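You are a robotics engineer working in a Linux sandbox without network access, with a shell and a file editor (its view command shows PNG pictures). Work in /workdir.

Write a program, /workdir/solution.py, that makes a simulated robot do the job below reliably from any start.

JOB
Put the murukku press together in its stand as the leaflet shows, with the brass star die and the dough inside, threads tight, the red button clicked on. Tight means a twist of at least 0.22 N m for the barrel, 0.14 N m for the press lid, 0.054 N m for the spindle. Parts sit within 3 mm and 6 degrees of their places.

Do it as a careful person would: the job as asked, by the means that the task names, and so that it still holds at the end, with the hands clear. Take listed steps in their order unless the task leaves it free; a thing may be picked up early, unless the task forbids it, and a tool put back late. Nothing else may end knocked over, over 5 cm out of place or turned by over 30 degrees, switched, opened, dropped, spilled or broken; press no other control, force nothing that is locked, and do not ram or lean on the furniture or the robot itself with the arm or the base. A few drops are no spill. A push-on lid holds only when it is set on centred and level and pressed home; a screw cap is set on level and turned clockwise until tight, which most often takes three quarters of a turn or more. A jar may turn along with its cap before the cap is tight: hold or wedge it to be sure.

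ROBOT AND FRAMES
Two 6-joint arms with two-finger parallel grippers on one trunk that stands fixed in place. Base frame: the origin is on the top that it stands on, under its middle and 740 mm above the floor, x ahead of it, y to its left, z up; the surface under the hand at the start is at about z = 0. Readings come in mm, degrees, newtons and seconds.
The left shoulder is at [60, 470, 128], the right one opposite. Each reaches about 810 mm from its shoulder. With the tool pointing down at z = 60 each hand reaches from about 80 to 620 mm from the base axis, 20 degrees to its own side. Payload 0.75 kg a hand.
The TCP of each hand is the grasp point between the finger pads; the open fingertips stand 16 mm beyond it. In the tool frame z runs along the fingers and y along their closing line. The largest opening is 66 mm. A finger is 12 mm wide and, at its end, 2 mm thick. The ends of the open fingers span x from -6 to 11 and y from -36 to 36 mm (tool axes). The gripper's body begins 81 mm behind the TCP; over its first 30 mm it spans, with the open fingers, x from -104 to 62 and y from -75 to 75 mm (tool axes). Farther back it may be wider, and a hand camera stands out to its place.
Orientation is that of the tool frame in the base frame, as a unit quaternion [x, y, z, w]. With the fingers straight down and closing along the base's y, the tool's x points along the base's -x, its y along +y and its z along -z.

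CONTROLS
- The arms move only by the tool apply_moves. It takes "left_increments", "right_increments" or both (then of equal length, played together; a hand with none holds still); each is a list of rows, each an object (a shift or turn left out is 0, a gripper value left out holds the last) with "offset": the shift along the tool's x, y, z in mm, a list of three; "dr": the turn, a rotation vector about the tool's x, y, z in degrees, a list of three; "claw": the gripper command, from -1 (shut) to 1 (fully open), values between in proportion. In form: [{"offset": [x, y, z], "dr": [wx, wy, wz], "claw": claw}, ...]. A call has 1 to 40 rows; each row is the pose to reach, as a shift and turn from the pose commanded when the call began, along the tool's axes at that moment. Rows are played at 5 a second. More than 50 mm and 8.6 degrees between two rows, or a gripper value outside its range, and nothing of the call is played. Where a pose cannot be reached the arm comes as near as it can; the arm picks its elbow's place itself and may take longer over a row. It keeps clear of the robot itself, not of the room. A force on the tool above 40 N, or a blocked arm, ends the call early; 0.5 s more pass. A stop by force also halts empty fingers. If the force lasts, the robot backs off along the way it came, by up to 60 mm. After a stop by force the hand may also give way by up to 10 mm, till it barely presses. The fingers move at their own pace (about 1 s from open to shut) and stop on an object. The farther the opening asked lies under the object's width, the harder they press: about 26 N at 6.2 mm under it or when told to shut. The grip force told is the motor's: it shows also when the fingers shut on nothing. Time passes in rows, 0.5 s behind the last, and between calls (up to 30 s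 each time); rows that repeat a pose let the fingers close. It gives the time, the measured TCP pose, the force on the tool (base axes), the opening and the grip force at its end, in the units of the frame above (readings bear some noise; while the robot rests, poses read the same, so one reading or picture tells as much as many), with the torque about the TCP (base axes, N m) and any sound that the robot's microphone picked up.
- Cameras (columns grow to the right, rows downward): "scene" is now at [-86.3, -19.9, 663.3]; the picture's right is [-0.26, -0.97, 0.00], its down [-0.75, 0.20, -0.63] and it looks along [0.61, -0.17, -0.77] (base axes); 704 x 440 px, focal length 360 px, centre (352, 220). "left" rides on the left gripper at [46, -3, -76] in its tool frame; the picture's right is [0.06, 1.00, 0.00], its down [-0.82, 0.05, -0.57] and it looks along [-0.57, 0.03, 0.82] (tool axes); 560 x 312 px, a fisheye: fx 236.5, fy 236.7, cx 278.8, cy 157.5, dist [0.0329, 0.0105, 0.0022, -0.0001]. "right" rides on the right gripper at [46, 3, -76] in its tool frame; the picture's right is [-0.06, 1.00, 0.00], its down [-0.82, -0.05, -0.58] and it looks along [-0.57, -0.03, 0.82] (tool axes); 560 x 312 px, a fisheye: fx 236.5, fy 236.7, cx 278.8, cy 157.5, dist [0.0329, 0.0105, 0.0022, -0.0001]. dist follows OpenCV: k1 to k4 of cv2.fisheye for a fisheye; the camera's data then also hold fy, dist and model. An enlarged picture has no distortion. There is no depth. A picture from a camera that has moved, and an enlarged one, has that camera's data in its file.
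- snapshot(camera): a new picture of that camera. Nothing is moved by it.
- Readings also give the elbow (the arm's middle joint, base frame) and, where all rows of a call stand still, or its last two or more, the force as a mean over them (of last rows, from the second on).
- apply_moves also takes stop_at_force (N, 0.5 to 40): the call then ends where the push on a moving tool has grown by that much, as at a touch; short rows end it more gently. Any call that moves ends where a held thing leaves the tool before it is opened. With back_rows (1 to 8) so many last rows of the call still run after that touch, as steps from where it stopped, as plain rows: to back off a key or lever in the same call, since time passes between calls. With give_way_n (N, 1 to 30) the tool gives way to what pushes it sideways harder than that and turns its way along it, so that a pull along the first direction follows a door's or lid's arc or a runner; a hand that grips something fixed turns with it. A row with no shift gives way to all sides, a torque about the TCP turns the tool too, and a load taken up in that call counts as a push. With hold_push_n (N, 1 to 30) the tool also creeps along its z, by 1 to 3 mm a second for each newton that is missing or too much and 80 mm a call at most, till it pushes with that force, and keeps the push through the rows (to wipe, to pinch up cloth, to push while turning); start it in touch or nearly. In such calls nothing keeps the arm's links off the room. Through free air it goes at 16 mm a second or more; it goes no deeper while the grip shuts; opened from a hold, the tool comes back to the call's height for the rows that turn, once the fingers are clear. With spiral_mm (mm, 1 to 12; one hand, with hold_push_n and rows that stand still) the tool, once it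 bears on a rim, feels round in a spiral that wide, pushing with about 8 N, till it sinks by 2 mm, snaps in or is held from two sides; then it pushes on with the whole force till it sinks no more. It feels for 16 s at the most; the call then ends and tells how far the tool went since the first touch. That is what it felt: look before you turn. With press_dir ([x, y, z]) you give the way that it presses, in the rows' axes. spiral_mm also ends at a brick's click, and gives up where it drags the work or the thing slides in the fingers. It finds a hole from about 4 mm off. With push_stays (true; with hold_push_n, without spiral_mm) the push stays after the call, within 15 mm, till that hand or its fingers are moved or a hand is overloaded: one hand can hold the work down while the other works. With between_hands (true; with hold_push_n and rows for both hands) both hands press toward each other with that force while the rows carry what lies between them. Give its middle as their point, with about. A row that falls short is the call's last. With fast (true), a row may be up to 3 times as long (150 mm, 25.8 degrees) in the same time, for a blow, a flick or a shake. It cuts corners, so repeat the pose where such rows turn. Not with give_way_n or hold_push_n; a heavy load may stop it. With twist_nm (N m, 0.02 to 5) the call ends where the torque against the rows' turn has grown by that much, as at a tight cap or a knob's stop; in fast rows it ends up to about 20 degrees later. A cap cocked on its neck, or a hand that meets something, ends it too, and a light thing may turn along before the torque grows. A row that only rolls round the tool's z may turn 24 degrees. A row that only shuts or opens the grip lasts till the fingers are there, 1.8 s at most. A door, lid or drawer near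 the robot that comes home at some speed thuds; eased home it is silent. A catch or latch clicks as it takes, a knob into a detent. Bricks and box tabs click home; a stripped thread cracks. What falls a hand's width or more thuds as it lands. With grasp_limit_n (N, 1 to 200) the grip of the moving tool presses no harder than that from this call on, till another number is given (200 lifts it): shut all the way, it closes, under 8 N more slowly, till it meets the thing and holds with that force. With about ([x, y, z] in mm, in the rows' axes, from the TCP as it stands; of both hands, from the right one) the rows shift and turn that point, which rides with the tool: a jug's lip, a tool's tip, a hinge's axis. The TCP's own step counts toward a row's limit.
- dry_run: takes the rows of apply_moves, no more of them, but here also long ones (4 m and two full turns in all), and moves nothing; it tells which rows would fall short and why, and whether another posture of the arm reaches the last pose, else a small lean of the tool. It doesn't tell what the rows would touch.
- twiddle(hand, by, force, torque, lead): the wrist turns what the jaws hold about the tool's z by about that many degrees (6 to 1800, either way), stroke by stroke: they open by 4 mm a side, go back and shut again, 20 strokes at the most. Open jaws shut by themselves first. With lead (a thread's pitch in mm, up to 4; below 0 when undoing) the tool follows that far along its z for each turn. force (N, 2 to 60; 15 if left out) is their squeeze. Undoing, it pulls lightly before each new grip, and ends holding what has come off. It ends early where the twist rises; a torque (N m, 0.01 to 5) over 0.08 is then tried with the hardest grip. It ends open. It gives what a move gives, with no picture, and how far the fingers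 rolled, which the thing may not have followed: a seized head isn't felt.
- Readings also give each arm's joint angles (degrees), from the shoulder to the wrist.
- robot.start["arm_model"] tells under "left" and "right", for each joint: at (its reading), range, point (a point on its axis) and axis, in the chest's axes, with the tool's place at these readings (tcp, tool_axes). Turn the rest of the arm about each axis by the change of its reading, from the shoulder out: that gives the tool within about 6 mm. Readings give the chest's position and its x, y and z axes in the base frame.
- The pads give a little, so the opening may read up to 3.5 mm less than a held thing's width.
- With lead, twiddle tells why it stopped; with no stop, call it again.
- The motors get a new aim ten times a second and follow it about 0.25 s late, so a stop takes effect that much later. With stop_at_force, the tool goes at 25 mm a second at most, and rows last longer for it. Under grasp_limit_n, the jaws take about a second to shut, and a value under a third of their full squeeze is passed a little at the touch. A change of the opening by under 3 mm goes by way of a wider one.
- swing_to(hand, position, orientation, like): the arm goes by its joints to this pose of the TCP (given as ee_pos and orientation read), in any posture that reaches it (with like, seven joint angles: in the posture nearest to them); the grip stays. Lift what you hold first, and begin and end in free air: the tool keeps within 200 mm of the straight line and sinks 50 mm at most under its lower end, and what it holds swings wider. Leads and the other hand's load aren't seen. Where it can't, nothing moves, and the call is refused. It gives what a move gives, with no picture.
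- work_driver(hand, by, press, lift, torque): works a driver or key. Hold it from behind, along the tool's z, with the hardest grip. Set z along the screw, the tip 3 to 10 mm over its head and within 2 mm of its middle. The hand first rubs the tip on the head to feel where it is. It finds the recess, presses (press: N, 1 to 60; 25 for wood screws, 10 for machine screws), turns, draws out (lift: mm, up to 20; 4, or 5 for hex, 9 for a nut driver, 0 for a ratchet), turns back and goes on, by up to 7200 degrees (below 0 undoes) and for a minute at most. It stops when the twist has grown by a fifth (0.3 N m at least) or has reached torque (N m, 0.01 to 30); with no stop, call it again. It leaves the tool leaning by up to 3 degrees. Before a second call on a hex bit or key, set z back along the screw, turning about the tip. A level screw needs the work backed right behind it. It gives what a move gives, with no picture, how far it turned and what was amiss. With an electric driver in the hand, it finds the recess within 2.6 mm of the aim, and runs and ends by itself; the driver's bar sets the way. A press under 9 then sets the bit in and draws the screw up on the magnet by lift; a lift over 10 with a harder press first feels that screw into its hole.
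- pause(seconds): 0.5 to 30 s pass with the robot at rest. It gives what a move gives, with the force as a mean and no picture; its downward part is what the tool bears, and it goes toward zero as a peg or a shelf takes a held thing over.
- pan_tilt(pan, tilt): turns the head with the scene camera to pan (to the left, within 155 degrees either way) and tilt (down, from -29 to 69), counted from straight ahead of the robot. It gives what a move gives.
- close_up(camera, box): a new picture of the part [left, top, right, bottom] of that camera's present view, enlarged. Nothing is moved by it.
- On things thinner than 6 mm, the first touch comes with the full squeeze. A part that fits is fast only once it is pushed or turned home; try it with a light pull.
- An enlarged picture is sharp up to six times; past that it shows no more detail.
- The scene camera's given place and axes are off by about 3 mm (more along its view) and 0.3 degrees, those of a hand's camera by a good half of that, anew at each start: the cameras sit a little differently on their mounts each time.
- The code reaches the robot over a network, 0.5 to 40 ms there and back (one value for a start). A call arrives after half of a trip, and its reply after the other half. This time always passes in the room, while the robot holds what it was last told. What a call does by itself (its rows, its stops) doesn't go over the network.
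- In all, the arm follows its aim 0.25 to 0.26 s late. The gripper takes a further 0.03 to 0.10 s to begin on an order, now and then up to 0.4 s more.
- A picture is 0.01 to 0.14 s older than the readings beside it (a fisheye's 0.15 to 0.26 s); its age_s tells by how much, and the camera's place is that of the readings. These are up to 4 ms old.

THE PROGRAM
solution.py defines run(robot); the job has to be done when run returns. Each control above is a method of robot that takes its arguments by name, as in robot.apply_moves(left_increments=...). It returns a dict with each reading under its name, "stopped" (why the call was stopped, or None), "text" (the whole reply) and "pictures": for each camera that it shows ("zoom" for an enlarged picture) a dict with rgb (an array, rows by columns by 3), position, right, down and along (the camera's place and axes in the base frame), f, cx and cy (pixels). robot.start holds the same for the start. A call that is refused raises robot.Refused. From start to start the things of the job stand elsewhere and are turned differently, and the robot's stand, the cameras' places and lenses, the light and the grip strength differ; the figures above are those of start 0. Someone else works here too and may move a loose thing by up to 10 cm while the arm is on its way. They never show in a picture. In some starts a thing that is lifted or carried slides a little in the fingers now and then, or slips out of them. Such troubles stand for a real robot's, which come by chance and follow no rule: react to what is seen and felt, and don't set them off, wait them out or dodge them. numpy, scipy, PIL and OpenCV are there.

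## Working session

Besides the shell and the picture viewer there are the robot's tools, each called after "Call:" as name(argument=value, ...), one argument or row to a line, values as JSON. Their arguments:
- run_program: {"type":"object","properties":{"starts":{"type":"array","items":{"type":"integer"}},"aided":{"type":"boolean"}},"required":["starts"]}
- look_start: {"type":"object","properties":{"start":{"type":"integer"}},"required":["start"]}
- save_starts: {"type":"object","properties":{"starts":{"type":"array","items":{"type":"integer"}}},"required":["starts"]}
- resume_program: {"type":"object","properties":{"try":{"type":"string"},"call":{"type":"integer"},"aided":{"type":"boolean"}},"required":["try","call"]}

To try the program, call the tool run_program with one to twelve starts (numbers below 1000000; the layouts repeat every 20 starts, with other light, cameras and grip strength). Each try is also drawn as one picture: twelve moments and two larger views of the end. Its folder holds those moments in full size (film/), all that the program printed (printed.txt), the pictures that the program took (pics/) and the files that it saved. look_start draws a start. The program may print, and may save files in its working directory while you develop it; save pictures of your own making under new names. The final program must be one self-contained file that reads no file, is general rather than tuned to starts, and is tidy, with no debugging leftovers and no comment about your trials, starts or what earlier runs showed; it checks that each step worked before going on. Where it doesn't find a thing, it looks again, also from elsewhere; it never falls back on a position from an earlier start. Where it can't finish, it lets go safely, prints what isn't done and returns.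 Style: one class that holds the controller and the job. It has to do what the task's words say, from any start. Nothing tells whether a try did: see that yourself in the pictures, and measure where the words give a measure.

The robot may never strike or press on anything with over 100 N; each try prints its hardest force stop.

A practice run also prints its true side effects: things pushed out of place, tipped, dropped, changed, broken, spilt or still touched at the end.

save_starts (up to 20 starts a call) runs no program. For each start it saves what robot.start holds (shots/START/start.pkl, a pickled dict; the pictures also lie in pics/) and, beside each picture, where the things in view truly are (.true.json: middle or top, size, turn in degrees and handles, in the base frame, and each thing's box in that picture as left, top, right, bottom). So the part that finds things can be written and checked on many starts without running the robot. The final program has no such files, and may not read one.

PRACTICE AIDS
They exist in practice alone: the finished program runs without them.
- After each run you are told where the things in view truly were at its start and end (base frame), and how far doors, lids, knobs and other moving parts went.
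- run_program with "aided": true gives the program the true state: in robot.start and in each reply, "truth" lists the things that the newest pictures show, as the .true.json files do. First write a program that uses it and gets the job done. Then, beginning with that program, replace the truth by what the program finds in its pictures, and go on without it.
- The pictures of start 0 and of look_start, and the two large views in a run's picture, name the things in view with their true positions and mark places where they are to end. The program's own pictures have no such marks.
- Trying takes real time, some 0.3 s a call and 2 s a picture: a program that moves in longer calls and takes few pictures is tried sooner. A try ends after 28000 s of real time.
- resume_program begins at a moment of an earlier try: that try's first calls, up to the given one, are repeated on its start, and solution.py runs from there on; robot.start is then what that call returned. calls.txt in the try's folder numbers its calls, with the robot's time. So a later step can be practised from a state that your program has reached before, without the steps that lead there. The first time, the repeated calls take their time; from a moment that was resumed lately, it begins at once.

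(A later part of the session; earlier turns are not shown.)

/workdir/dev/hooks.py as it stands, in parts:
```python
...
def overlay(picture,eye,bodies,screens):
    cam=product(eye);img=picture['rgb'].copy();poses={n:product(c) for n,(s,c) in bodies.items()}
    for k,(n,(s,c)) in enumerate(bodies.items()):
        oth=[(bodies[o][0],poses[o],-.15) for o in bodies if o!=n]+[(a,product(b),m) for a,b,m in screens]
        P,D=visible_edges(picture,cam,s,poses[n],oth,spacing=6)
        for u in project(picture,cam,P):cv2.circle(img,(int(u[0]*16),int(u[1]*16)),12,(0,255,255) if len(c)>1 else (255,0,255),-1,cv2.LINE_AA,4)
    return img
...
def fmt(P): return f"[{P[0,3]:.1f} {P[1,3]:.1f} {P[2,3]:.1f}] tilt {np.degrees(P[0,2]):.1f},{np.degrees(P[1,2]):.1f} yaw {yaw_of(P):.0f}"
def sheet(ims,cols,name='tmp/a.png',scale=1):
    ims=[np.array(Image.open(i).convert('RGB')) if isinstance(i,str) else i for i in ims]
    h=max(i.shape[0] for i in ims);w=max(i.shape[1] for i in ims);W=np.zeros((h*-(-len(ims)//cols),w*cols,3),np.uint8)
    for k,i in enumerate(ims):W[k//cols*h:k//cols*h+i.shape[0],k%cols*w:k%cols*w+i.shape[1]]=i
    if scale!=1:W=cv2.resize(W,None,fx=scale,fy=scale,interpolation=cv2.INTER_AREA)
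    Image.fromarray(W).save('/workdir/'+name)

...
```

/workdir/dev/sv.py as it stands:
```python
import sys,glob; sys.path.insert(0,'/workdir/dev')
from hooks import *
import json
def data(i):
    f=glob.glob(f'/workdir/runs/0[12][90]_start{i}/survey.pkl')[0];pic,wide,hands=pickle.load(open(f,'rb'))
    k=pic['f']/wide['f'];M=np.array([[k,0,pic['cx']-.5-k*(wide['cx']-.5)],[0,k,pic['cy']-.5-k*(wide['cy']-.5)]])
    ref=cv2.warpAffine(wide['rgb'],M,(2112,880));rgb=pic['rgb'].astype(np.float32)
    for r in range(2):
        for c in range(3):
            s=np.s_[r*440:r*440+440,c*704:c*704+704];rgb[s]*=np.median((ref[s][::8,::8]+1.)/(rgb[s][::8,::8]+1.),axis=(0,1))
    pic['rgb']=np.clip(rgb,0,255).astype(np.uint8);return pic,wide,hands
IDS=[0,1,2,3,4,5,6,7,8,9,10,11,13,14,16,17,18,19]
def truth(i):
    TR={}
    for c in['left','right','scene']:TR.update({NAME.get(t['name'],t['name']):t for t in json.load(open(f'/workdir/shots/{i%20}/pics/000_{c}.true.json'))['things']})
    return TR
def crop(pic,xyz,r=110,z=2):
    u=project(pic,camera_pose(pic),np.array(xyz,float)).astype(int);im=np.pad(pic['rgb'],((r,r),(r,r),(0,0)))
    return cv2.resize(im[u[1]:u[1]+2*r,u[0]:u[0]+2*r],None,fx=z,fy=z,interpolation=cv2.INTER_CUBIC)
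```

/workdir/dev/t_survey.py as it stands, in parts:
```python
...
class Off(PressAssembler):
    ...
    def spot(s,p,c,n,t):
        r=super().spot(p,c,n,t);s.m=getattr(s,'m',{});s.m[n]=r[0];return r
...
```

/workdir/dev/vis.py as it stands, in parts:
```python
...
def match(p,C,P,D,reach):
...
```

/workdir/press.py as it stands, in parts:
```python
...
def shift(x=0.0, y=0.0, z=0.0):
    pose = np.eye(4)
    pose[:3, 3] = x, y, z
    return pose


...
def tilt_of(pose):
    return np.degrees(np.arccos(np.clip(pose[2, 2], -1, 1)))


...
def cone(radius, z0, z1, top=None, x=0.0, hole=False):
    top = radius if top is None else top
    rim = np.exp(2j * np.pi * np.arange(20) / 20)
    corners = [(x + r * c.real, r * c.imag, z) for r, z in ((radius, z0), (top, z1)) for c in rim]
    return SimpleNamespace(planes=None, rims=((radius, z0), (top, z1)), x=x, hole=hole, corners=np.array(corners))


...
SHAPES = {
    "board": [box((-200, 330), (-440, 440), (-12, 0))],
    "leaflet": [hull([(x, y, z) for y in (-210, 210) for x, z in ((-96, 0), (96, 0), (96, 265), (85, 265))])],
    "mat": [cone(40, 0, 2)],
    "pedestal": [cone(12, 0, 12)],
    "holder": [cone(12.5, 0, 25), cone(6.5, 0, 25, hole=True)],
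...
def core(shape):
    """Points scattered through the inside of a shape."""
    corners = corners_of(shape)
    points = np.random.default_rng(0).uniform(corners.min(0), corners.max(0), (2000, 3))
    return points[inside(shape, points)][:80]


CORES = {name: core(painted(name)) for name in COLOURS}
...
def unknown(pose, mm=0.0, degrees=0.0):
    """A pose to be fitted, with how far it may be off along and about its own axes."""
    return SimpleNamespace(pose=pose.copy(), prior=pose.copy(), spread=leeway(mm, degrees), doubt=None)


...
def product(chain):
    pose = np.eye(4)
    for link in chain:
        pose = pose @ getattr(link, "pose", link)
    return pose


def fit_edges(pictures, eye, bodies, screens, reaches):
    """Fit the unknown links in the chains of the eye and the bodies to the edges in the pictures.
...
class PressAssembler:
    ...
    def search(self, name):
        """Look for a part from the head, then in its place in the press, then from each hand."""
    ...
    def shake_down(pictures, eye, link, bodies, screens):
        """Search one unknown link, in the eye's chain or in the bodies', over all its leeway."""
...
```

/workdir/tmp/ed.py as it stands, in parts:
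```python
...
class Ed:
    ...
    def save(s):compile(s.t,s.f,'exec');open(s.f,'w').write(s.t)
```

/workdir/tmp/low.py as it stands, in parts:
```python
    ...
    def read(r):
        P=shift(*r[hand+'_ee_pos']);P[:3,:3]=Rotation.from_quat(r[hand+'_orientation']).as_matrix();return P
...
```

```bash
cd /workdir && grep -c INJECT runs/028_*/log.txt | cut -d: -f2 | paste -sd+ | bc; sed -n '/INJECTED DROP piston/,$p' runs/028_start202/log.txt | head -12 | cut -c1-260; grep -E "^v(6[6-9]|7[0-2]) " runs/028_start202/looks.txt | cut -c1-260; echo; sed -n '/INJECTED DROP button/,$p' runs/028_start203/log.txt | head -12 | cut -c1-260; grep -A1 -E "^v12[2-9] " runs/028_start203/looks.txt | cut -c1-260 | head -20
python - <<'E'
import re,glob
for f in sorted(glob.glob('/workdir/runs/02[4-7]_*/log.txt')):
    rep=open(f.replace('log.txt','replies.txt')).read()
    lines=open(f).read().split('\n')
    for i,l in enumerate(lines):
        m=re.match(r'c(\d+) .*TROUBLE.*the ([a-z ]+) has slipped',l)
        if m and not any('INJECT' in x for x in lines[max(i-2,0):i]):
            n=int(m.group(1));t=re.search(r'^%d apply_moves (.*?)(?=^\d+ [a-z_]+ )'%n,rep,re.S|re.M).group(1)
            h='left' if 'left_incr' in t else 'right'
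            print(f[14:26],m.group(2),re.search(h+r'_ee_pos: (\[.*?\])',t).group(1),t.split('\n')[0][:130])
E
```

```text
INJECTED DROP piston row 2/19 [187.9, -0.1, 169.6]
c316 t547 v64 TROUBLE RuntimeError('the piston has slipped') ['fit:1663', 'put_in:1483', 'bring:1392', 'travel:1243', 'move:733', 'play:759']
the piston has slipped
c316 t547 v64 recover [(None, 0.0), (None, 65.9)]
c327 t559 v65 survey cpu 187 stand [397.3 80.4 12.0] tilt -0.0,0.0 yaw 30 T[395.0, 80.0] z[12.0, 40.0] y-90 t0 | piston [63. 37. -0.] | lid [ 198. -156.   11.] | spindle [ 418. -170.   12.] | crank [ 442. -360.   12.] | button [ 317. -244.   12.]
c327 t559 v65 PLAN piston direct 2.56 left [49. 25. 64.  0. 81. -1.] pitch 10
c352 t602 v72 TROUBLE RuntimeError('the fingers missed the piston') ['fit:1663', 'put_in:1476', 'take:1383']
the fingers missed the piston
c352 t602 v72 recover [(None, 0.0), (None, 65.9)]
c354 t604 v72 PLAN piston direct 2.56 left [49. 25. 64.  0. 81. -1.] pitch 10
c377 t636 v79 TROUBLE RuntimeError('the fingers missed the piston') ['fit:1663', 'put_in:1476', 'take:1383']
the fingers missed the piston
v66 c331 l piston dH [ 0.3  1.  -0.3] 0.2d piston:0.96/934 rest 0.88 [62.4 35.8 -0.6] tilt -0.5,0.5 yaw -0 T[60.0, 36.0] z[0.0, 32.0] y150 t0 calm1:0.2
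v67 c336 l piston dH [-0.1  0.1 -0.3] 0.1d piston:1.00/757 rest 0.00 [62.4 35.8 -0.6] tilt -0.5,0.5 yaw -0 T[60.0, 36.0] z[0.0, 32.0] y150 t0 calm3:1.6
v68 c339 l piston dH [ 0.1 -0.   0.1] 0.0d piston:1.00/754 rest 0.00 [62.4 35.8 -0.6] tilt -0.5,0.5 yaw -0 T[60.0, 36.0] z[0.0, 32.0] y150 t0 calm1:0.3
v69 c342 l piston dH [-0.1  0.   0. ] 0.0d piston:1.00/754 rest 0.00 [62.4 35.8 -0.6] tilt -0.5,0.5 yaw -0 T[60.0, 36.0] z[0.0, 32.0] y150 t0 calm1:0.2
v70 c345 l piston dH [-0.1  0.2 -0.2] 0.0d piston:1.00/753 rest 0.00 [62.4 35.8 -0.6] tilt -0.5,0.5 yaw -0 T[60.0, 36.0] z[0.0, 32.0] y150 t0 calm1:0.1
v71 c348 l piston dH [-0.   0.1 -0.1] 0.0d piston:1.00/753 rest 0.00 [62.4 35.8 -0.6] tilt -0.5,0.5 yaw -0 T[60.0, 36.0] z[0.0, 32.0] y150 t0 calm1:0.1
v72 c351 l piston dH [-0.  -0.1 -0. ] 0.0d piston:1.00/753 rest 0.00 [62.4 35.8 -0.6] tilt -0.5,0.5 yaw -0 T[60.0, 36.0] z[0.0, 32.0] y150 t0 calm1:0.1

INJECTED DROP button row 7/32 [428.8, -293.8, 309.5]
c630 t1091 v120 TROUBLE RuntimeError('the button has slipped') ['fit:1663', 'put_in:1483', 'bring:1392', 'travel:1243', 'move:733', 'play:759']
the button has slipped
c630 t1091 v120 recover [(None, 65.8), (None, 0.0)]
c641 t1103 v121 survey cpu 308 stand [396.5 77.7 12.0] tilt -0.0,0.0 yaw 30 T[395.0, 80.0] z[12.0, 40.0] y-90 t0 | button [ 372. -391.    0.]
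c641 t1103 v121 PLAN button direct 5.40 right [58. 34. 42.  1. 64. -2.] pitch 40
c654 t1128 v124 took F[-1.3, -1.0, -4.3] Mz-0.02 w16.2 [370.8 -389.9 38.7] tilt 0.5,-1.9 yaw -2  button:T[370.0, -385.0] z[36.0, 53.0] y80 t179
c672 t1154 v127   bear 2 F[-2.3, -0.7, 6.3] Mz-0.06 w16.2 [397.4 78.8 237.7] tilt -0.9,-1.0 yaw 140 
c689 t1175 v130   bear 2 F[-6.0, -9.8, 0.8] Mz-0.03 w16.2 [397.7 79.0 237.2] tilt -0.1,-0.3 yaw 140 
c706 t1194 v133   bear 2 F[0.7, 2.6, 7.1] Mz-0.06 w16.2 [397.8 77.1 237.4] tilt -0.2,-0.7 yaw 140 
c721 t1215 v136   bear 2 F[2.1, 3.1, 7.2] Mz0.05 w16.1 [395.6 78.3 237.6] tilt -0.4,-0.8 yaw 140 
c738 t1235 v139   bear 2 F[0.8, 0.5, 6.1] Mz0.05 w16.1 [397.9 78.0 237.7] tilt -0.7,-0.5 yaw 140 
v122 c645 r button dH [ 1.  -0.9  0.8] 0.4d button:0.82/289 rest 0.98 [371.0 -390.1 2.1] tilt 0.6,-1.7 yaw -2 T[370.0, -385.0] z[0.0, 16.0] y81 t180 calm1:0.2
v123 c649 r button dH [ 0.  -1.  -0.6] 0.1d button:0.81/231 rest 0.97 [371.0 -390.1 2.1] tilt 0.6,-1.7 yaw -2 T[370.0, -385.0] z[0.0, 16.0] y81 t180 calm2:2.1
v124 c652 r button dH [ 0.4 -0.5  0.1] 0.1d button:0.78/227 rest 0.96 [371.0 -390.1 2.1] tilt 0.6,-1.7 yaw -2 T[370.0, -385.0] z[0.0, 16.0] y81 t180 calm1:0.2
v125 c658 r spindle dH [-1.7  1.8 -0.4] 0.4d spindle:0.90/243 button:0.94/213 rest 0.71 held [392.4 85.9 251.4] tilt 3.7,5.2 yaw 141 T[390.0, 87.0] z[250.0, 266.0] y-139 t180 calm1:0.3
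   aim
v126 c663 r spindle dH [-0.7  1.3 -1.1] 0.5d spindle:0.97/212 button:0.92/159 rest 0.78 held [395.8 78.7 239.2] tilt -0.3,0.7 yaw 140 T[393.0, 79.0] z[237.0, 256.0] y-140 t174 calm1:0.2
    miss 1.2 -1.8
v127 c670 r spindle dH [-0.3 -0.2  0.2] 0.1d spindle:0.99/213 button:0.91/159 rest 0.79 held [395.9 77.5 241.0] tilt -0.0,-0.0 yaw 140 T[393.0, 78.0] z[239.0, 257.0] y-140 t173 calm2:0.7
    miss 0.6 -0.0
v128 c674 r spindle dH [-0.2 -0.2 -0.4] 0.1d spindle:0.97/196 button:0.92/159 rest 0.78 held [397.2 78.5 237.2] tilt -0.7,-0.9 yaw 140 T[394.0, 79.0] z[235.0, 254.0] y-140 t172 calm1:0.1
    miss 1.1 10.2
--
v129 c679 r spindle dH [-0.4  0.1  0.2] 0.2d spindle:0.98/218 button:0.92/159 rest 0.79 held [394.8 78.9 242.9] tilt -0.2,-0.1 yaw 140 T[392.0, 79.0] z[241.0, 259.0] y-140 t173 calm2:1.8
    miss 2.1 1.9
024_start29/ star die [424.0, 332.3, 70.5] {'left_increments': 3} time: 103.0
024_start29/ lid [327.6, -93.0, 170.9] {'left_increments': 30} time: 504.9
024_start30/ piston [237.6, -250.6, 81.3] {'right_increments': 3} time: 418.0
024_start30/ spindle [420.5, -157.5, 103.6] {'left_increments': 3} time: 692.0
024_start45/ cup [205.8, 5.8, 94.0] {'left_increments': 11} time: 61.6
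025_start38/ cup [384.4, 129.8, 94.0] {'left_increments': 16} time: 54.7
025_start38/ lid [214.8, 119.5, 158.9] {'left_increments': 28} time: 576.1
025_start42/ dough [377.1, -314.7, 107.8] {'right_increments': 3} time: 345.9
025_start42/ spindle [389.7, 94.2, 263.4] {'left_increments': 28} time: 814.3
025_start44/ spindle [416.2, -161.3, 110.9] {'left_increments': 3} time: 651.2
025_start53/ piston [109.4, -230.7, 75.0] {'right_increments': 3} time: 439.1
025_start53/ spindle [358.3, -220.5, 127.8] {'right_increments': 3} time: 745.8
025_start54/ star die [424.7, 228.7, 69.7] {'left_increments': 3} time: 112.2
027_start115 cup [213.0, 227.7, 79.7] {'left_increments': 3} time: 59.0
027_start119 lid [496.4, -125.9, 106.5] {'right_increments': 23} time: 452.2
027_start120 spindle [412.1, -218.7, 126.9] {'right_increments': 3} time: 712.1bash: bc: command not found
```

```bash
cd /workdir && python - <<'E'
import sys;sys.path.insert(0,'dev')
from hooks import *
import glob
g=lambda s,v:sorted(glob.glob(f'runs/028_start{s}/v{v:03d}*.jpg'))
ims=g(202,66)+g(202,67)+g(202,72)+g(203,122)+g(203,123)+g(203,128)+g(204,8)+g(214,64)
print(ims);sheet(ims,4,scale=0.7)
E
```

```text
['runs/028_start202/v066a.jpg', 'runs/028_start202/v066b.jpg', 'runs/028_start202/v067a.jpg', 'runs/028_start202/v072a.jpg', 'runs/028_start203/v122a.jpg', 'runs/028_start203/v122b.jpg', 'runs/028_start203/v123a.jpg', 'runs/028_start203/v128a.jpg', 'runs/028_start204/v008a.jpg', 'runs/028_start204/v008b.jpg', 'runs/028_start214/v064a.jpg', 'runs/028_start214/v064b.jpg']
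```

View /workdir/tmp/a.png

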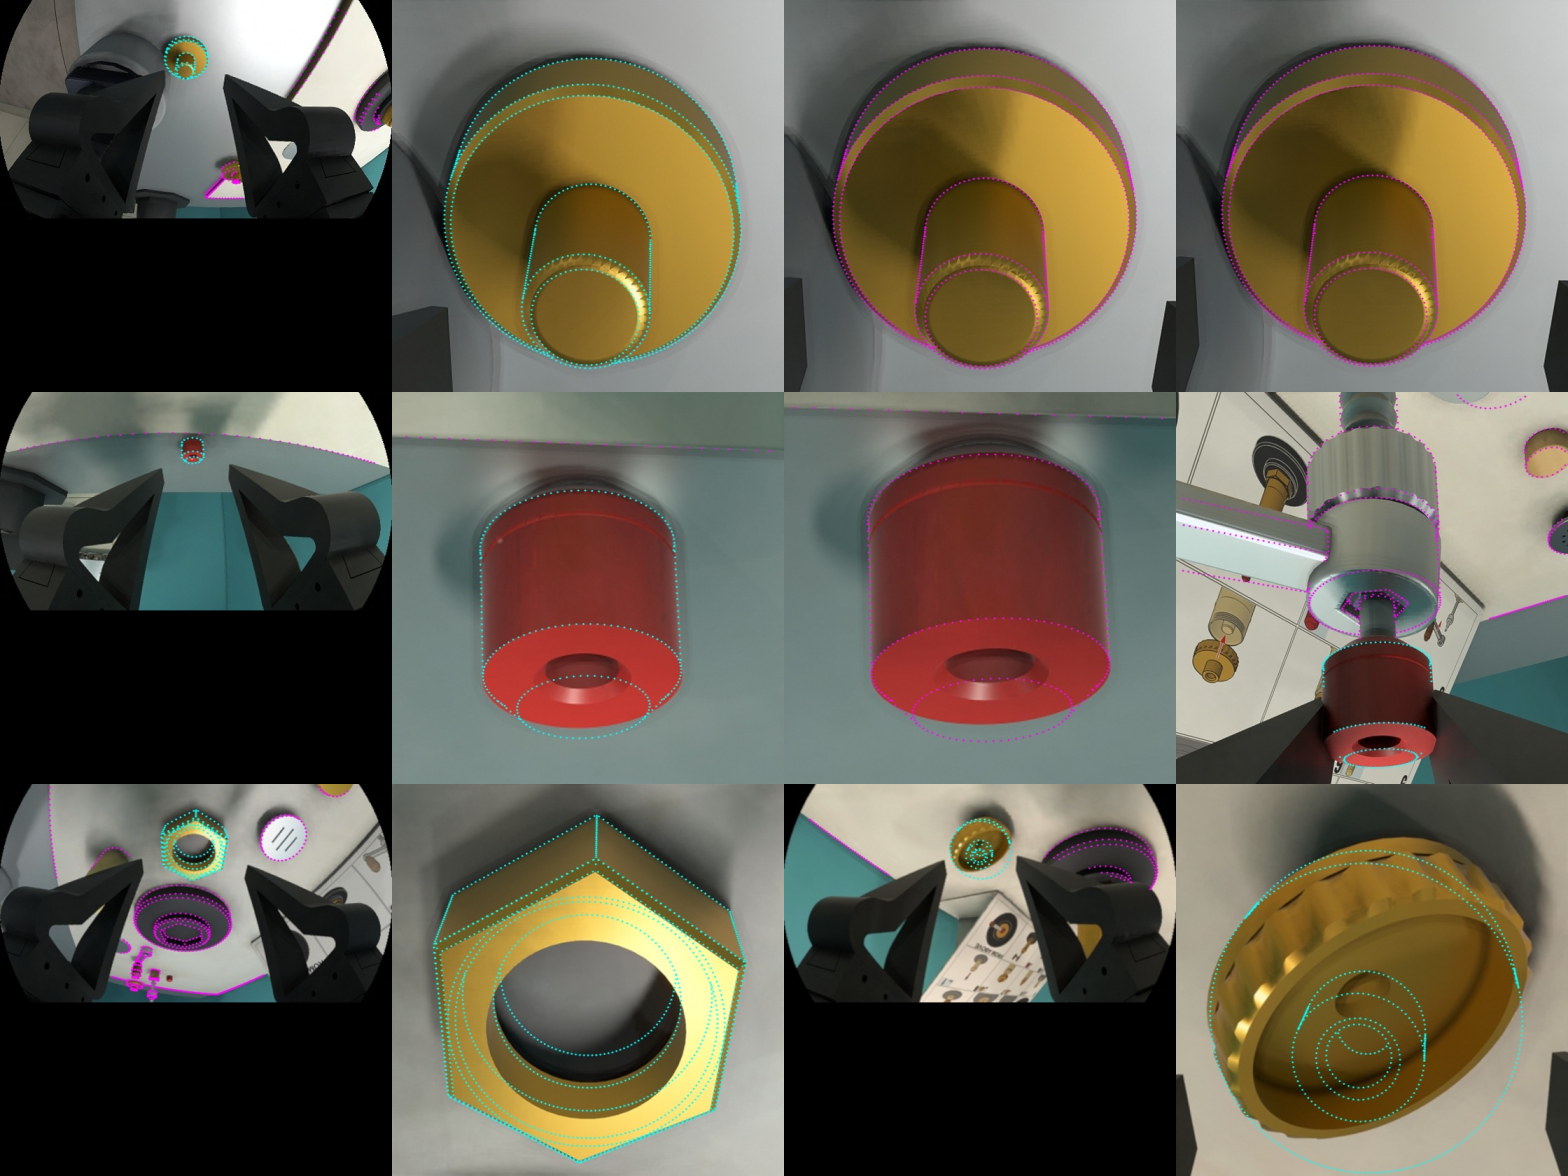

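```bash
cd /workdir && awk '/^33[0-9] apply_moves|^34[0-3] apply_moves/{p=1} /^[0-9]+ pause/{p=0} p' runs/028_start202/replies.txt | grep -vE "^right_|^chest|^head|left_(torque|grip|elbow)" | cut -c1-330 | head -50; python - <<'E'
import re,glob,numpy as np
for name in ('button','cup','lid','piston'):
    v=[]
    for f in glob.glob('runs/02[5-8]_*/looks.txt'):
        for l in open(f):
            m=re.match(r'v(\d+) c\d+ . %s dH.* %s:([\d.]+)/(\d+).*?t(\d+) calm'%(name,name),l)
            if m and 'held' not in l:v.append((float(m.group(2)),f[5:17],m.group(1),int(m.group(3)),int(m.group(4))))
    v.sort();print(name,len(v),[x for x in v if x[0]>0.5][:22])
E
```

```text
332 apply_moves {'left_increments': 3} time: 581.4
left_ee_pos: [59.3, 44.6, 61.6]
left_orientation: [0.617, 0.783, -0.067, 0.045]
left_wrist_force: [1.6, 0.4, 2.9]
left_joint angles: [89.8, 14.1, 0.0, 104.9, 0.8, 51.8, 12.7]
left hand out of reach, approached as far as the arm can: row 3 (row 3: the arm would meet the robot's body; short by 6.0 mm and 0.0 degrees)
left joints allow a turn about the tool's z of: [40.0, 0.0]
337 apply_moves {'left_increments': 4} time: 587.6
left_ee_pos: [57.9, 44.5, 60.6]
left_orientation: [0.615, 0.784, -0.07, 0.043]
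left_wrist_force: [-0.5, -0.7, 1.1]
left_joint angles: [89.8, 14.2, 0.0, 105.0, 1.4, 51.5, 12.7]
left hand out of reach, approached as far as the arm can: row 1 (row 1: the arm would meet the robot's body; short by 11.0 mm and 0.0 degrees)
left joints allow a turn about the tool's z of: [40.0, 0.0]
340 apply_moves {'left_increments': 4} time: 590.1
left_ee_pos: [57.9, 44.8, 60.3]
left_orientation: [0.615, 0.784, -0.069, 0.043]
left_wrist_force: [0.1, -0.2, 2.4]
left_joint angles: [89.8, 14.3, 0.0, 105.0, 1.4, 51.5, 12.6]
left hand out of reach, approached as far as the arm can: row 1 (row 1: the arm would meet the robot's body; short by 10.0 mm and 0.0 degrees)
left joints allow a turn about the tool's z of: [40.0, 0.0]
343 apply_moves {'left_increments': 4} time: 593.3
left_ee_pos: [58.0, 44.8, 60.1]
left_orientation: [0.615, 0.784, -0.069, 0.043]
left_wrist_force: [0.2, 0.1, 0.8]
left_joint angles: [89.8, 14.3, 0.0, 105.1, 1.4, 51.5, 12.6]
left hand out of reach, approached as far as the arm can: row 1 (row 1: the arm would meet the robot's body; short by 10.0 mm and 0.0 degrees)
left joints allow a turn about the tool's z of: [40.0, 0.0]
button 202 [(0.78, '028_start203', '124', 227, 180), (0.8, '028_start203', '167', 284, 180), (0.81, '028_start203', '123', 231, 180), (0.82, '028_start203', '122', 289, 180), (0.86, '028_start203', '207', 305, 180), (0.86, '028_start203', '208', 302, 180), (0.86, '028_start203', '248', 301, 180), (0.86, '028_start203', '287', 302, 180), (0.86, '028_start203', '371', 302, 180), (0.87, '028_start203', '168', 301, 180), (0.87, '028_start203', '247', 304, 180), (0.87, '028_start203', '286', 305, 180), (0.87, '028_start203', '327', 305, 180), (0.87, '028_start203', '328', 302, 180), (0.87, '028_start203', '411', 302, 180), (0.88, '028_start203',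 '370', 305, 180), (0.88, '028_start203', '410', 305, 180), (0.9, '028_start203', '169', 261, 180), (0.9, '028_start203', '209', 261, 180), (0.9, '028_start203', '249', 255, 180), (0.9, '028_start203', '288', 256, 180), (0.9, '028_start203', '329', 253, 180)]
cup 224 [(0.54, '028_start204', '38', 2455, 180), (0.57, '028_start204', '23', 2267, 180), (0.57, '028_start207', '25', 2255, 180), (0.58, '028_start204', '16', 2218, 180), (0.58, '028_start204', '20', 2222, 180), (0.58, '028_start204', '25', 2190, 180), (0.58, '028_start207', '17', 2217, 180), (0.58, '028_start207', '22', 2202, 180), (0.59, '028_start204', '18', 2444, 180), (0.59, '028_start204', '30', 2208, 180), (0.59, '028_start204', '35', 2191, 180), (0.59, '028_start204', '40', 2211, 180), (0.59, '028_start207', '27', 2198, 180), (0.59, '028_start207', '33', 2207, 180), (0.59, '028_start207', '40', 2216, 180), (0.61, '028_start204', '8', 2497, 180), (0.62, '028_start204', '9', 2457, 180), (0.62, '028_start207', '10', 2406, 180), (0.62, '028_start207', '11', 2443, 180), (0.62, '028_start207', '20', 2285, 180), (0.85, '025_start44/', '4', 2320, 0), (0.87, '027_start118', '4', 2312, 0)]
lid 516 [(0.51, '028_start214', '84', 926, 141), (0.51, '028_start214', '93', 956, 141), (0.52, '028_start214', '101', 940, 141), (0.52, '028_start214', '66', 965, 141), (0.52, '028_start214', '72', 952, 141), (0.87, '025_start54/', '91', 996, 0), (0.89, '025_start53/', '73', 1002, 0), (0.9, '025_start38/', '86', 994, 0), (0.9, '025_start53/', '65', 986, 0), (0.91, '025_start54/', '78', 1001, 0), (0.91, '025_start54/', '79', 1013, 0), (0.91, '027_start114', '67', 996, 0), (0.91, '028_start209', '66', 1003, 0), (0.92, '025_start38/', '79', 993, 0), (0.92, '025_start54/', '70', 987, 0), (0.92, '027_start113', '58', 1005, 0), (0.92,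 '027_start114', '79', 1014, 0), (0.92, '027_start121', '48', 990, 0), (0.92, '027_start122', '54', 992, 0), (0.92, '028_start209', '72', 997, 0), (0.92, '028_start213', '71', 999, 0), (0.92, '028_start213', '77', 999, 0)]
piston 272 [(0.75, '025_start38/', '62', 639, 6), (0.93, '025_start80/', '60', 905, 0), (0.94, '025_start48/', '66', 904, 0), (0.94, '025_start53/', '53', 871, 38), (0.94, '025_start80/', '64', 919, 37), (0.94, '025_start80/', '65', 716, 37), (0.94, '025_start80/', '70', 674, 28), (0.94, '027_start111', '50', 427, 0), (0.94, '027_start112', '54', 312, 0), (0.94, '027_start118', '59', 434, 0), (0.94, '028_start205', '57', 437, 0), (0.94, '028_start208', '62', 904, 0), (0.95, '025_start38/', '60', 896, 0), (0.95, '025_start38/', '70', 395, 0), (0.95, '025_start42/', '76', 626, 0), (0.95, '025_start52/', '67', 333, 0), (0.95, '025_start80/', '77', 617, 0), (0.95, '027_start114', '52', 909, 39), (0.95, '027_start114', '54', 700, 39), (0.95, '027_start116', '49', 898, 0), (0.95, '027_start118', '49', 903, 0), (0.95, '027_start119', '55', 432, 0)]
```

```bash
cd /workdir && cat dev/t_topple.py; cat dev/t_plan.py; cat dev/t_all.py; ls runs/028_start204/*s.pkl runs/028_start207/*s.pkl runs/028_start214/*s.pkl runs/028_start203/*s.pkl | tr '\n' ' '
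```

```text
from t_plan import *
rng=np.random.default_rng(1)
for n in sys.argv[1:]:
  n=n.replace('_',' ')
  for tilt in [t for t in STEPS[n].toppled if abs(t)>60]+([0] if n=='star die' else []):
    out=f'{n} {tilt}:'
    for k in range(8):
        T=pickle.load(open('/workdir/tmp/things9.pkl','rb'));s=Off(T)
        for m in STEPS:
            if m==n:break
            T[m]=s.rest(m)@shift(0,0,-THREADS[m].travel if m in THREADS else 0);s.built.append(m)
        del T[n];pts=s.obstacles()
        while True:
            P=shift(rng.uniform(120,500),rng.uniform(-300,350),0)@turn(2,rng.uniform(0,360))@turn(0,tilt);B=carry(P,SKINS[n])
            if np.linalg.norm(pts[:,None,:2]-B[::5,:2],axis=2).min()>15:break
        P[2,3]+=(s.ground(B)-B[:,2]).max();T[n]=P;out+=f' |{P[0,3]:.0f},{P[1,3]:.0f}'
        for j in range(3):
            try:plan,direct=s.plan_bringing(n)
            except RuntimeError as e:out+=' FAIL';break
            out+=f' {plan.hand[0]}{plan.cost:.1f}'
            if direct:break
            T[n]=plan.place
    print(out,flush=True)
from sv import *
class Off(PressAssembler):
    def __init__(s,things):
        s.things=things;s.dead_ends=[];s.built=['stand'];s.arms={h:SimpleNamespace(error=np.zeros(18),held=None) for h in SIDE}
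if __name__=='__main__':
  for i in [int(a) for a in sys.argv[1:]] or IDS:
    t0=time.process_time();s=Off(pickle.load(open(f'/workdir/tmp/things{i}.pkl','rb')));out=f'{i}'
    for n in STEPS:
        if n not in s.things:out+=f' |{n} NONE';s.things[n]=s.rest(n);s.built.append(n);continue
        for k in range(3):
            try:plan,direct=s.plan_bringing(n)
            except RuntimeError as e:out+=f' |{n[:3]} FAIL';break
            out+=f' |{n[:3]} {plan.hand[0]}{plan.cost:.1f} p{180-tilt_of(plan.grip):.0f}'+('' if direct else ' RELAY')
            if direct:break
            s.things[n]=plan.place
        s.things[n]=s.rest(n)@shift(0,0,-THREADS[n].travel if n in THREADS else 0);s.built.append(n)
    print(out,f'{time.process_time()-t0:.0f}s',flush=True)
"""survey on all first overviews: prints only what is off"""
from t_survey import *
import re
def sets():
    for i in IDS:yield f'old{i}',i,(lambda i=i:data(i)[0])
    for f in sorted(glob.glob('/workdir/runs/0[2-9]*/v001s.pkl')):
        i=int(re.findall(r'start(\d+)',f)[0]);yield f.split('/')[3][1:].replace('start',''),i,(lambda f=f:pickle.load(open(f,'rb')))
if __name__=='__main__':
  part,of=int(sys.argv[1]),int(sys.argv[2]);only=[int(a) for a in sys.argv[3:]]
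  for k,(tag,i,get) in enumerate(s for s in sets() if not only or s[1]%20 in only):
    if k%of!=part:continue
    t0=time.process_time();s=Off();p=get();T=truth(i)
    cam=s.find_board(p);s.find_parts(p,cam);d=centre('stand',s.things['stand'])-T['stand']['centre']
    out=f'{tag} L{i%20}'
    for n in STEPS:
        P=s.things.get(n)
        if P is None:out+=f' |{n} NONE';continue
        if n not in T:continue
        e=np.linalg.norm(centre(n,P)-d-T[n]["centre"]);bad=e>9 or abs(tilt_of(P)-T[n]['tilt'])>7
        if bad or T[n]['tilt']>2 or s.m[n]<.6 and n!='spindle':out+=f' |{"BAD "*bool(bad)}{n} {s.m[n]:.2f} e{e:.0f} t{tilt_of(P):.0f}/{T[n]["tilt"]}'
    print(out,f'{time.process_time()-t0:.0f}s',flush=True)
runs/028_start203/v001s.pkl runs/028_start203/v015s.pkl runs/028_start203/v042s.pkl runs/028_start203/v064s.pkl runs/028_start203/v121s.pkl runs/028_start204/v001s.pkl runs/028_start204/v007s.pkl runs/028_start204/v010s.pkl runs/028_start204/v012s.pkl runs/028_start204/v014s.pkl runs/028_start204/v015s.pkl runs/028_start204/v019s.pkl runs/028_start204/v024s.pkl runs/028_start204/v029s.pkl runs/028_start204/v034s.pkl runs/028_start204/v039s.pkl runs/028_start207/v001s.pkl runs/028_start207/v008s.pkl runs/028_start207/v012s.pkl runs/028_start207/v014s.pkl runs/028_start207/v016s.pkl runs/028_start207/v021s.pkl runs/028_start207/v026s.pkl runs/028_start207/v032s.pkl runs/028_start207/v039s.pkl runs/028_start214/v001s.pkl runs/028_start214/v014s.pkl runs/028_start214/v045s.pkl runs/028_start214/v063s.pkl runs/028_start214/v065s.pkl runs/028_start214/v067s.pkl runs/028_start214/v069s.pkl runs/028_start214/v071s.pkl runs/028_start214/v075s.pkl runs/028_start214/v079s.pkl runs/028_start214/v083s.pkl runs/028_start214/v092s.pkl runs/028_start214/v100s.pkl runs/028_start214/v109s.pkl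 
```

```bash
cd /workdir && cat dev/sv.py dev/t_survey.py; cat > tmp/under.py <<'E'
import sys;sys.path.insert(0,'dev')
from hooks import *
def load(run,v):
    pics,eye,poses,screens=pickle.load(open(f'runs/{run}/v{v:03d}.pkl','rb'));return pics,eye,poses
class Off(PressAssembler):
    def __init__(s,things):s.things=things;s.dead_ends=[];s.built=['stand']
ims=[]
for run,v,name,tilt,cands in (('028_start214',64,'lid',141,[[cone(28.4,0.5,14,28.1),cone(11,14,28),cone(r,0,h,hole=True),cone(5.5,26.3,28,7,hole=True),cone(5.5,h,26.3,hole=True)] for r,h in ((24.5,9),(24.5,10),(24.5,11),(24,10),(25,10))]),
   ('028_start203',122,'button',180,[[cone(9,0,12.8),cone(9,12.8,16,6),cone(a,0,h,r,hole=True),cone(r,h,10,hole=True)] for a,h,r in ((4.7,1.5,3.2),(4.5,1.2,3.2),(5,1.8,3.2),(4.5,1.5,3.0))])):
    pics,eye,poses=load(run,v);p=pics[-1]
    from PIL import Image
    Image.fromarray(p['rgb']).save(f'tmp/u_{name}.png')
    s=Off({k:P for k,P in poses.items() if k!=name});s.things['mat']=poses['mat']
    for k,sh in enumerate(cands):
        SHAPES[name]=sh;CORES[name]=core(sh)
        if k==0:m,P0=s.spot(p,eye,name,[tilt]);print(name,m,fmt(P0),tilt_of(P0))
        link=unknown(P0@shift(0,0,8),3,6);b={name:(sh,[link,shift(0,0,-8)])}
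        s.shake_down([p],[eye],link,b,[])
        print(k,fit_edges([p],[eye],b,[],(2,1.5,1.2,1,.8,.6,.6,.6)),fmt(product(b[name][1])),tilt_of(link.pose))
        if k<3:ims.append(overlay(p,[eye],b,[]))
sheet(ims,3,scale=0.9)
E
python tmp/under.py
```

```text
import sys,glob; sys.path.insert(0,'/workdir/dev')
from hooks import *
import json
def data(i):
    f=glob.glob(f'/workdir/runs/0[12][90]_start{i}/survey.pkl')[0];pic,wide,hands=pickle.load(open(f,'rb'))
    k=pic['f']/wide['f'];M=np.array([[k,0,pic['cx']-.5-k*(wide['cx']-.5)],[0,k,pic['cy']-.5-k*(wide['cy']-.5)]])
    ref=cv2.warpAffine(wide['rgb'],M,(2112,880));rgb=pic['rgb'].astype(np.float32)
    for r in range(2):
        for c in range(3):
            s=np.s_[r*440:r*440+440,c*704:c*704+704];rgb[s]*=np.median((ref[s][::8,::8]+1.)/(rgb[s][::8,::8]+1.),axis=(0,1))
    pic['rgb']=np.clip(rgb,0,255).astype(np.uint8);return pic,wide,hands
IDS=[0,1,2,3,4,5,6,7,8,9,10,11,13,14,16,17,18,19]
def truth(i):
    TR={}
    for c in['left','right','scene']:TR.update({NAME.get(t['name'],t['name']):t for t in json.load(open(f'/workdir/shots/{i%20}/pics/000_{c}.true.json'))['things']})
    return TR
def crop(pic,xyz,r=110,z=2):
    u=project(pic,camera_pose(pic),np.array(xyz,float)).astype(int);im=np.pad(pic['rgb'],((r,r),(r,r),(0,0)))
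    return cv2.resize(im[u[1]:u[1]+2*r,u[0]:u[0]+2*r],None,fx=z,fy=z,interpolation=cv2.INTER_CUBIC)
from sv import *
class Off(PressAssembler):
    def __init__(s):
        s.dead_ends=[];s.m={};s.things={};s.built=['stand'];s.arms={h:SimpleNamespace(error=np.zeros(18),held=None) for h in SIDE}
    def refined(s,p,c,n,*a):
        r=super().refined(p,c,n,*a);s.m[n]=r[0];return r
    def spot(s,p,c,n,t):
        r=super().spot(p,c,n,t);s.m=getattr(s,'m',{});s.m[n]=r[0];return r
def centre(n,P):return carry(P,(corners_of(SHAPES[n]).min(0)+corners_of(SHAPES[n]).max(0))/2)
if __name__=='__main__':
  for i in [int(a) for a in sys.argv[1:]] or IDS:
    t0=time.process_time();s=Off();p=data(i)[0];T=truth(i)
    cam=s.find_board(p);s.find_parts(p,cam);d=centre('stand',s.things['stand'])-T['stand']['centre']
    out=f'{i} off {d[:2].round()} byaw {yaw_of(s.things["board"]):.1f} {yaw_of(s.things["stand"])%60:.1f} b-s {(s.things["board"]-s.things["stand"])[:2,3].round(1)}'
    for n in STEPS:
        P=s.things.get(n);out+=f' |{n[:3]} {s.m[n]:.1f}'+(' NONE' if P is None else f' e{np.linalg.norm(centre(n,P)-d-T[n]["centre"]):.0f}'+(f' t{tilt_of(P):.0f}/{T[n]["tilt"]}' if tilt_of(P)>1 or T[n]['tilt'] else '') if n in T else ' ?')
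    print(out,f'{time.process_time()-t0:.0f}s',flush=True);pickle.dump(s.things,open(f'/workdir/tmp/things{i}.pkl','wb'))
lid 0.3835683432632492 [478.3 -125.7 42.4] tilt 25.5,-25.4 yaw 56 141.0751657156225
0 {'lid': (np.float64(0.8404371584699454), 915)} [478.4 -125.7 42.5] tilt 25.2,-25.3 yaw 55 141.4827277455512
1 {'lid': (np.float64(0.8992332968236583), 913)} [479.1 -125.4 41.7] tilt 25.5,-24.3 yaw 57 142.03695963442843
2 {'lid': (np.float64(0.8703296703296703), 910)} [478.3 -125.6 42.4] tilt 25.6,-25.5 yaw 55 140.9169818752927
3 {'lid': (np.float64(0.867109634551495), 903)} [477.7 -125.9 43.3] tilt 24.7,-25.9 yaw 52 141.4014327982148
4 {'lid': (np.float64(0.8697068403908795), 921)} [479.3 -125.1 41.3] tilt 25.7,-24.8 yaw 57 141.43251337407378
button 0.524895946957325 [371.0 -389.2 15.9] tilt -0.3,-0.0 yaw 180 179.65806450634926
0 {'button': (np.float64(0.9897260273972602), 292)} [371.0 -388.9 16.1] tilt -0.3,0.2 yaw 98 179.6429008334856
1 {'button': (np.float64(0.9896907216494846), 291)} [371.0 -388.8 16.1] tilt -0.3,0.2 yaw 126 179.66362618883167
2 {'button': (np.float64(0.9047619047619048), 294)} [371.0 -388.9 16.1] tilt -0.3,0.3 yaw 85 179.59408579487987
3 {'button': (np.float64(0.9477351916376306), 287)} [371.0 -388.9 16.1] tilt -0.3,0.2 yaw 119 179.68364102715512
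```

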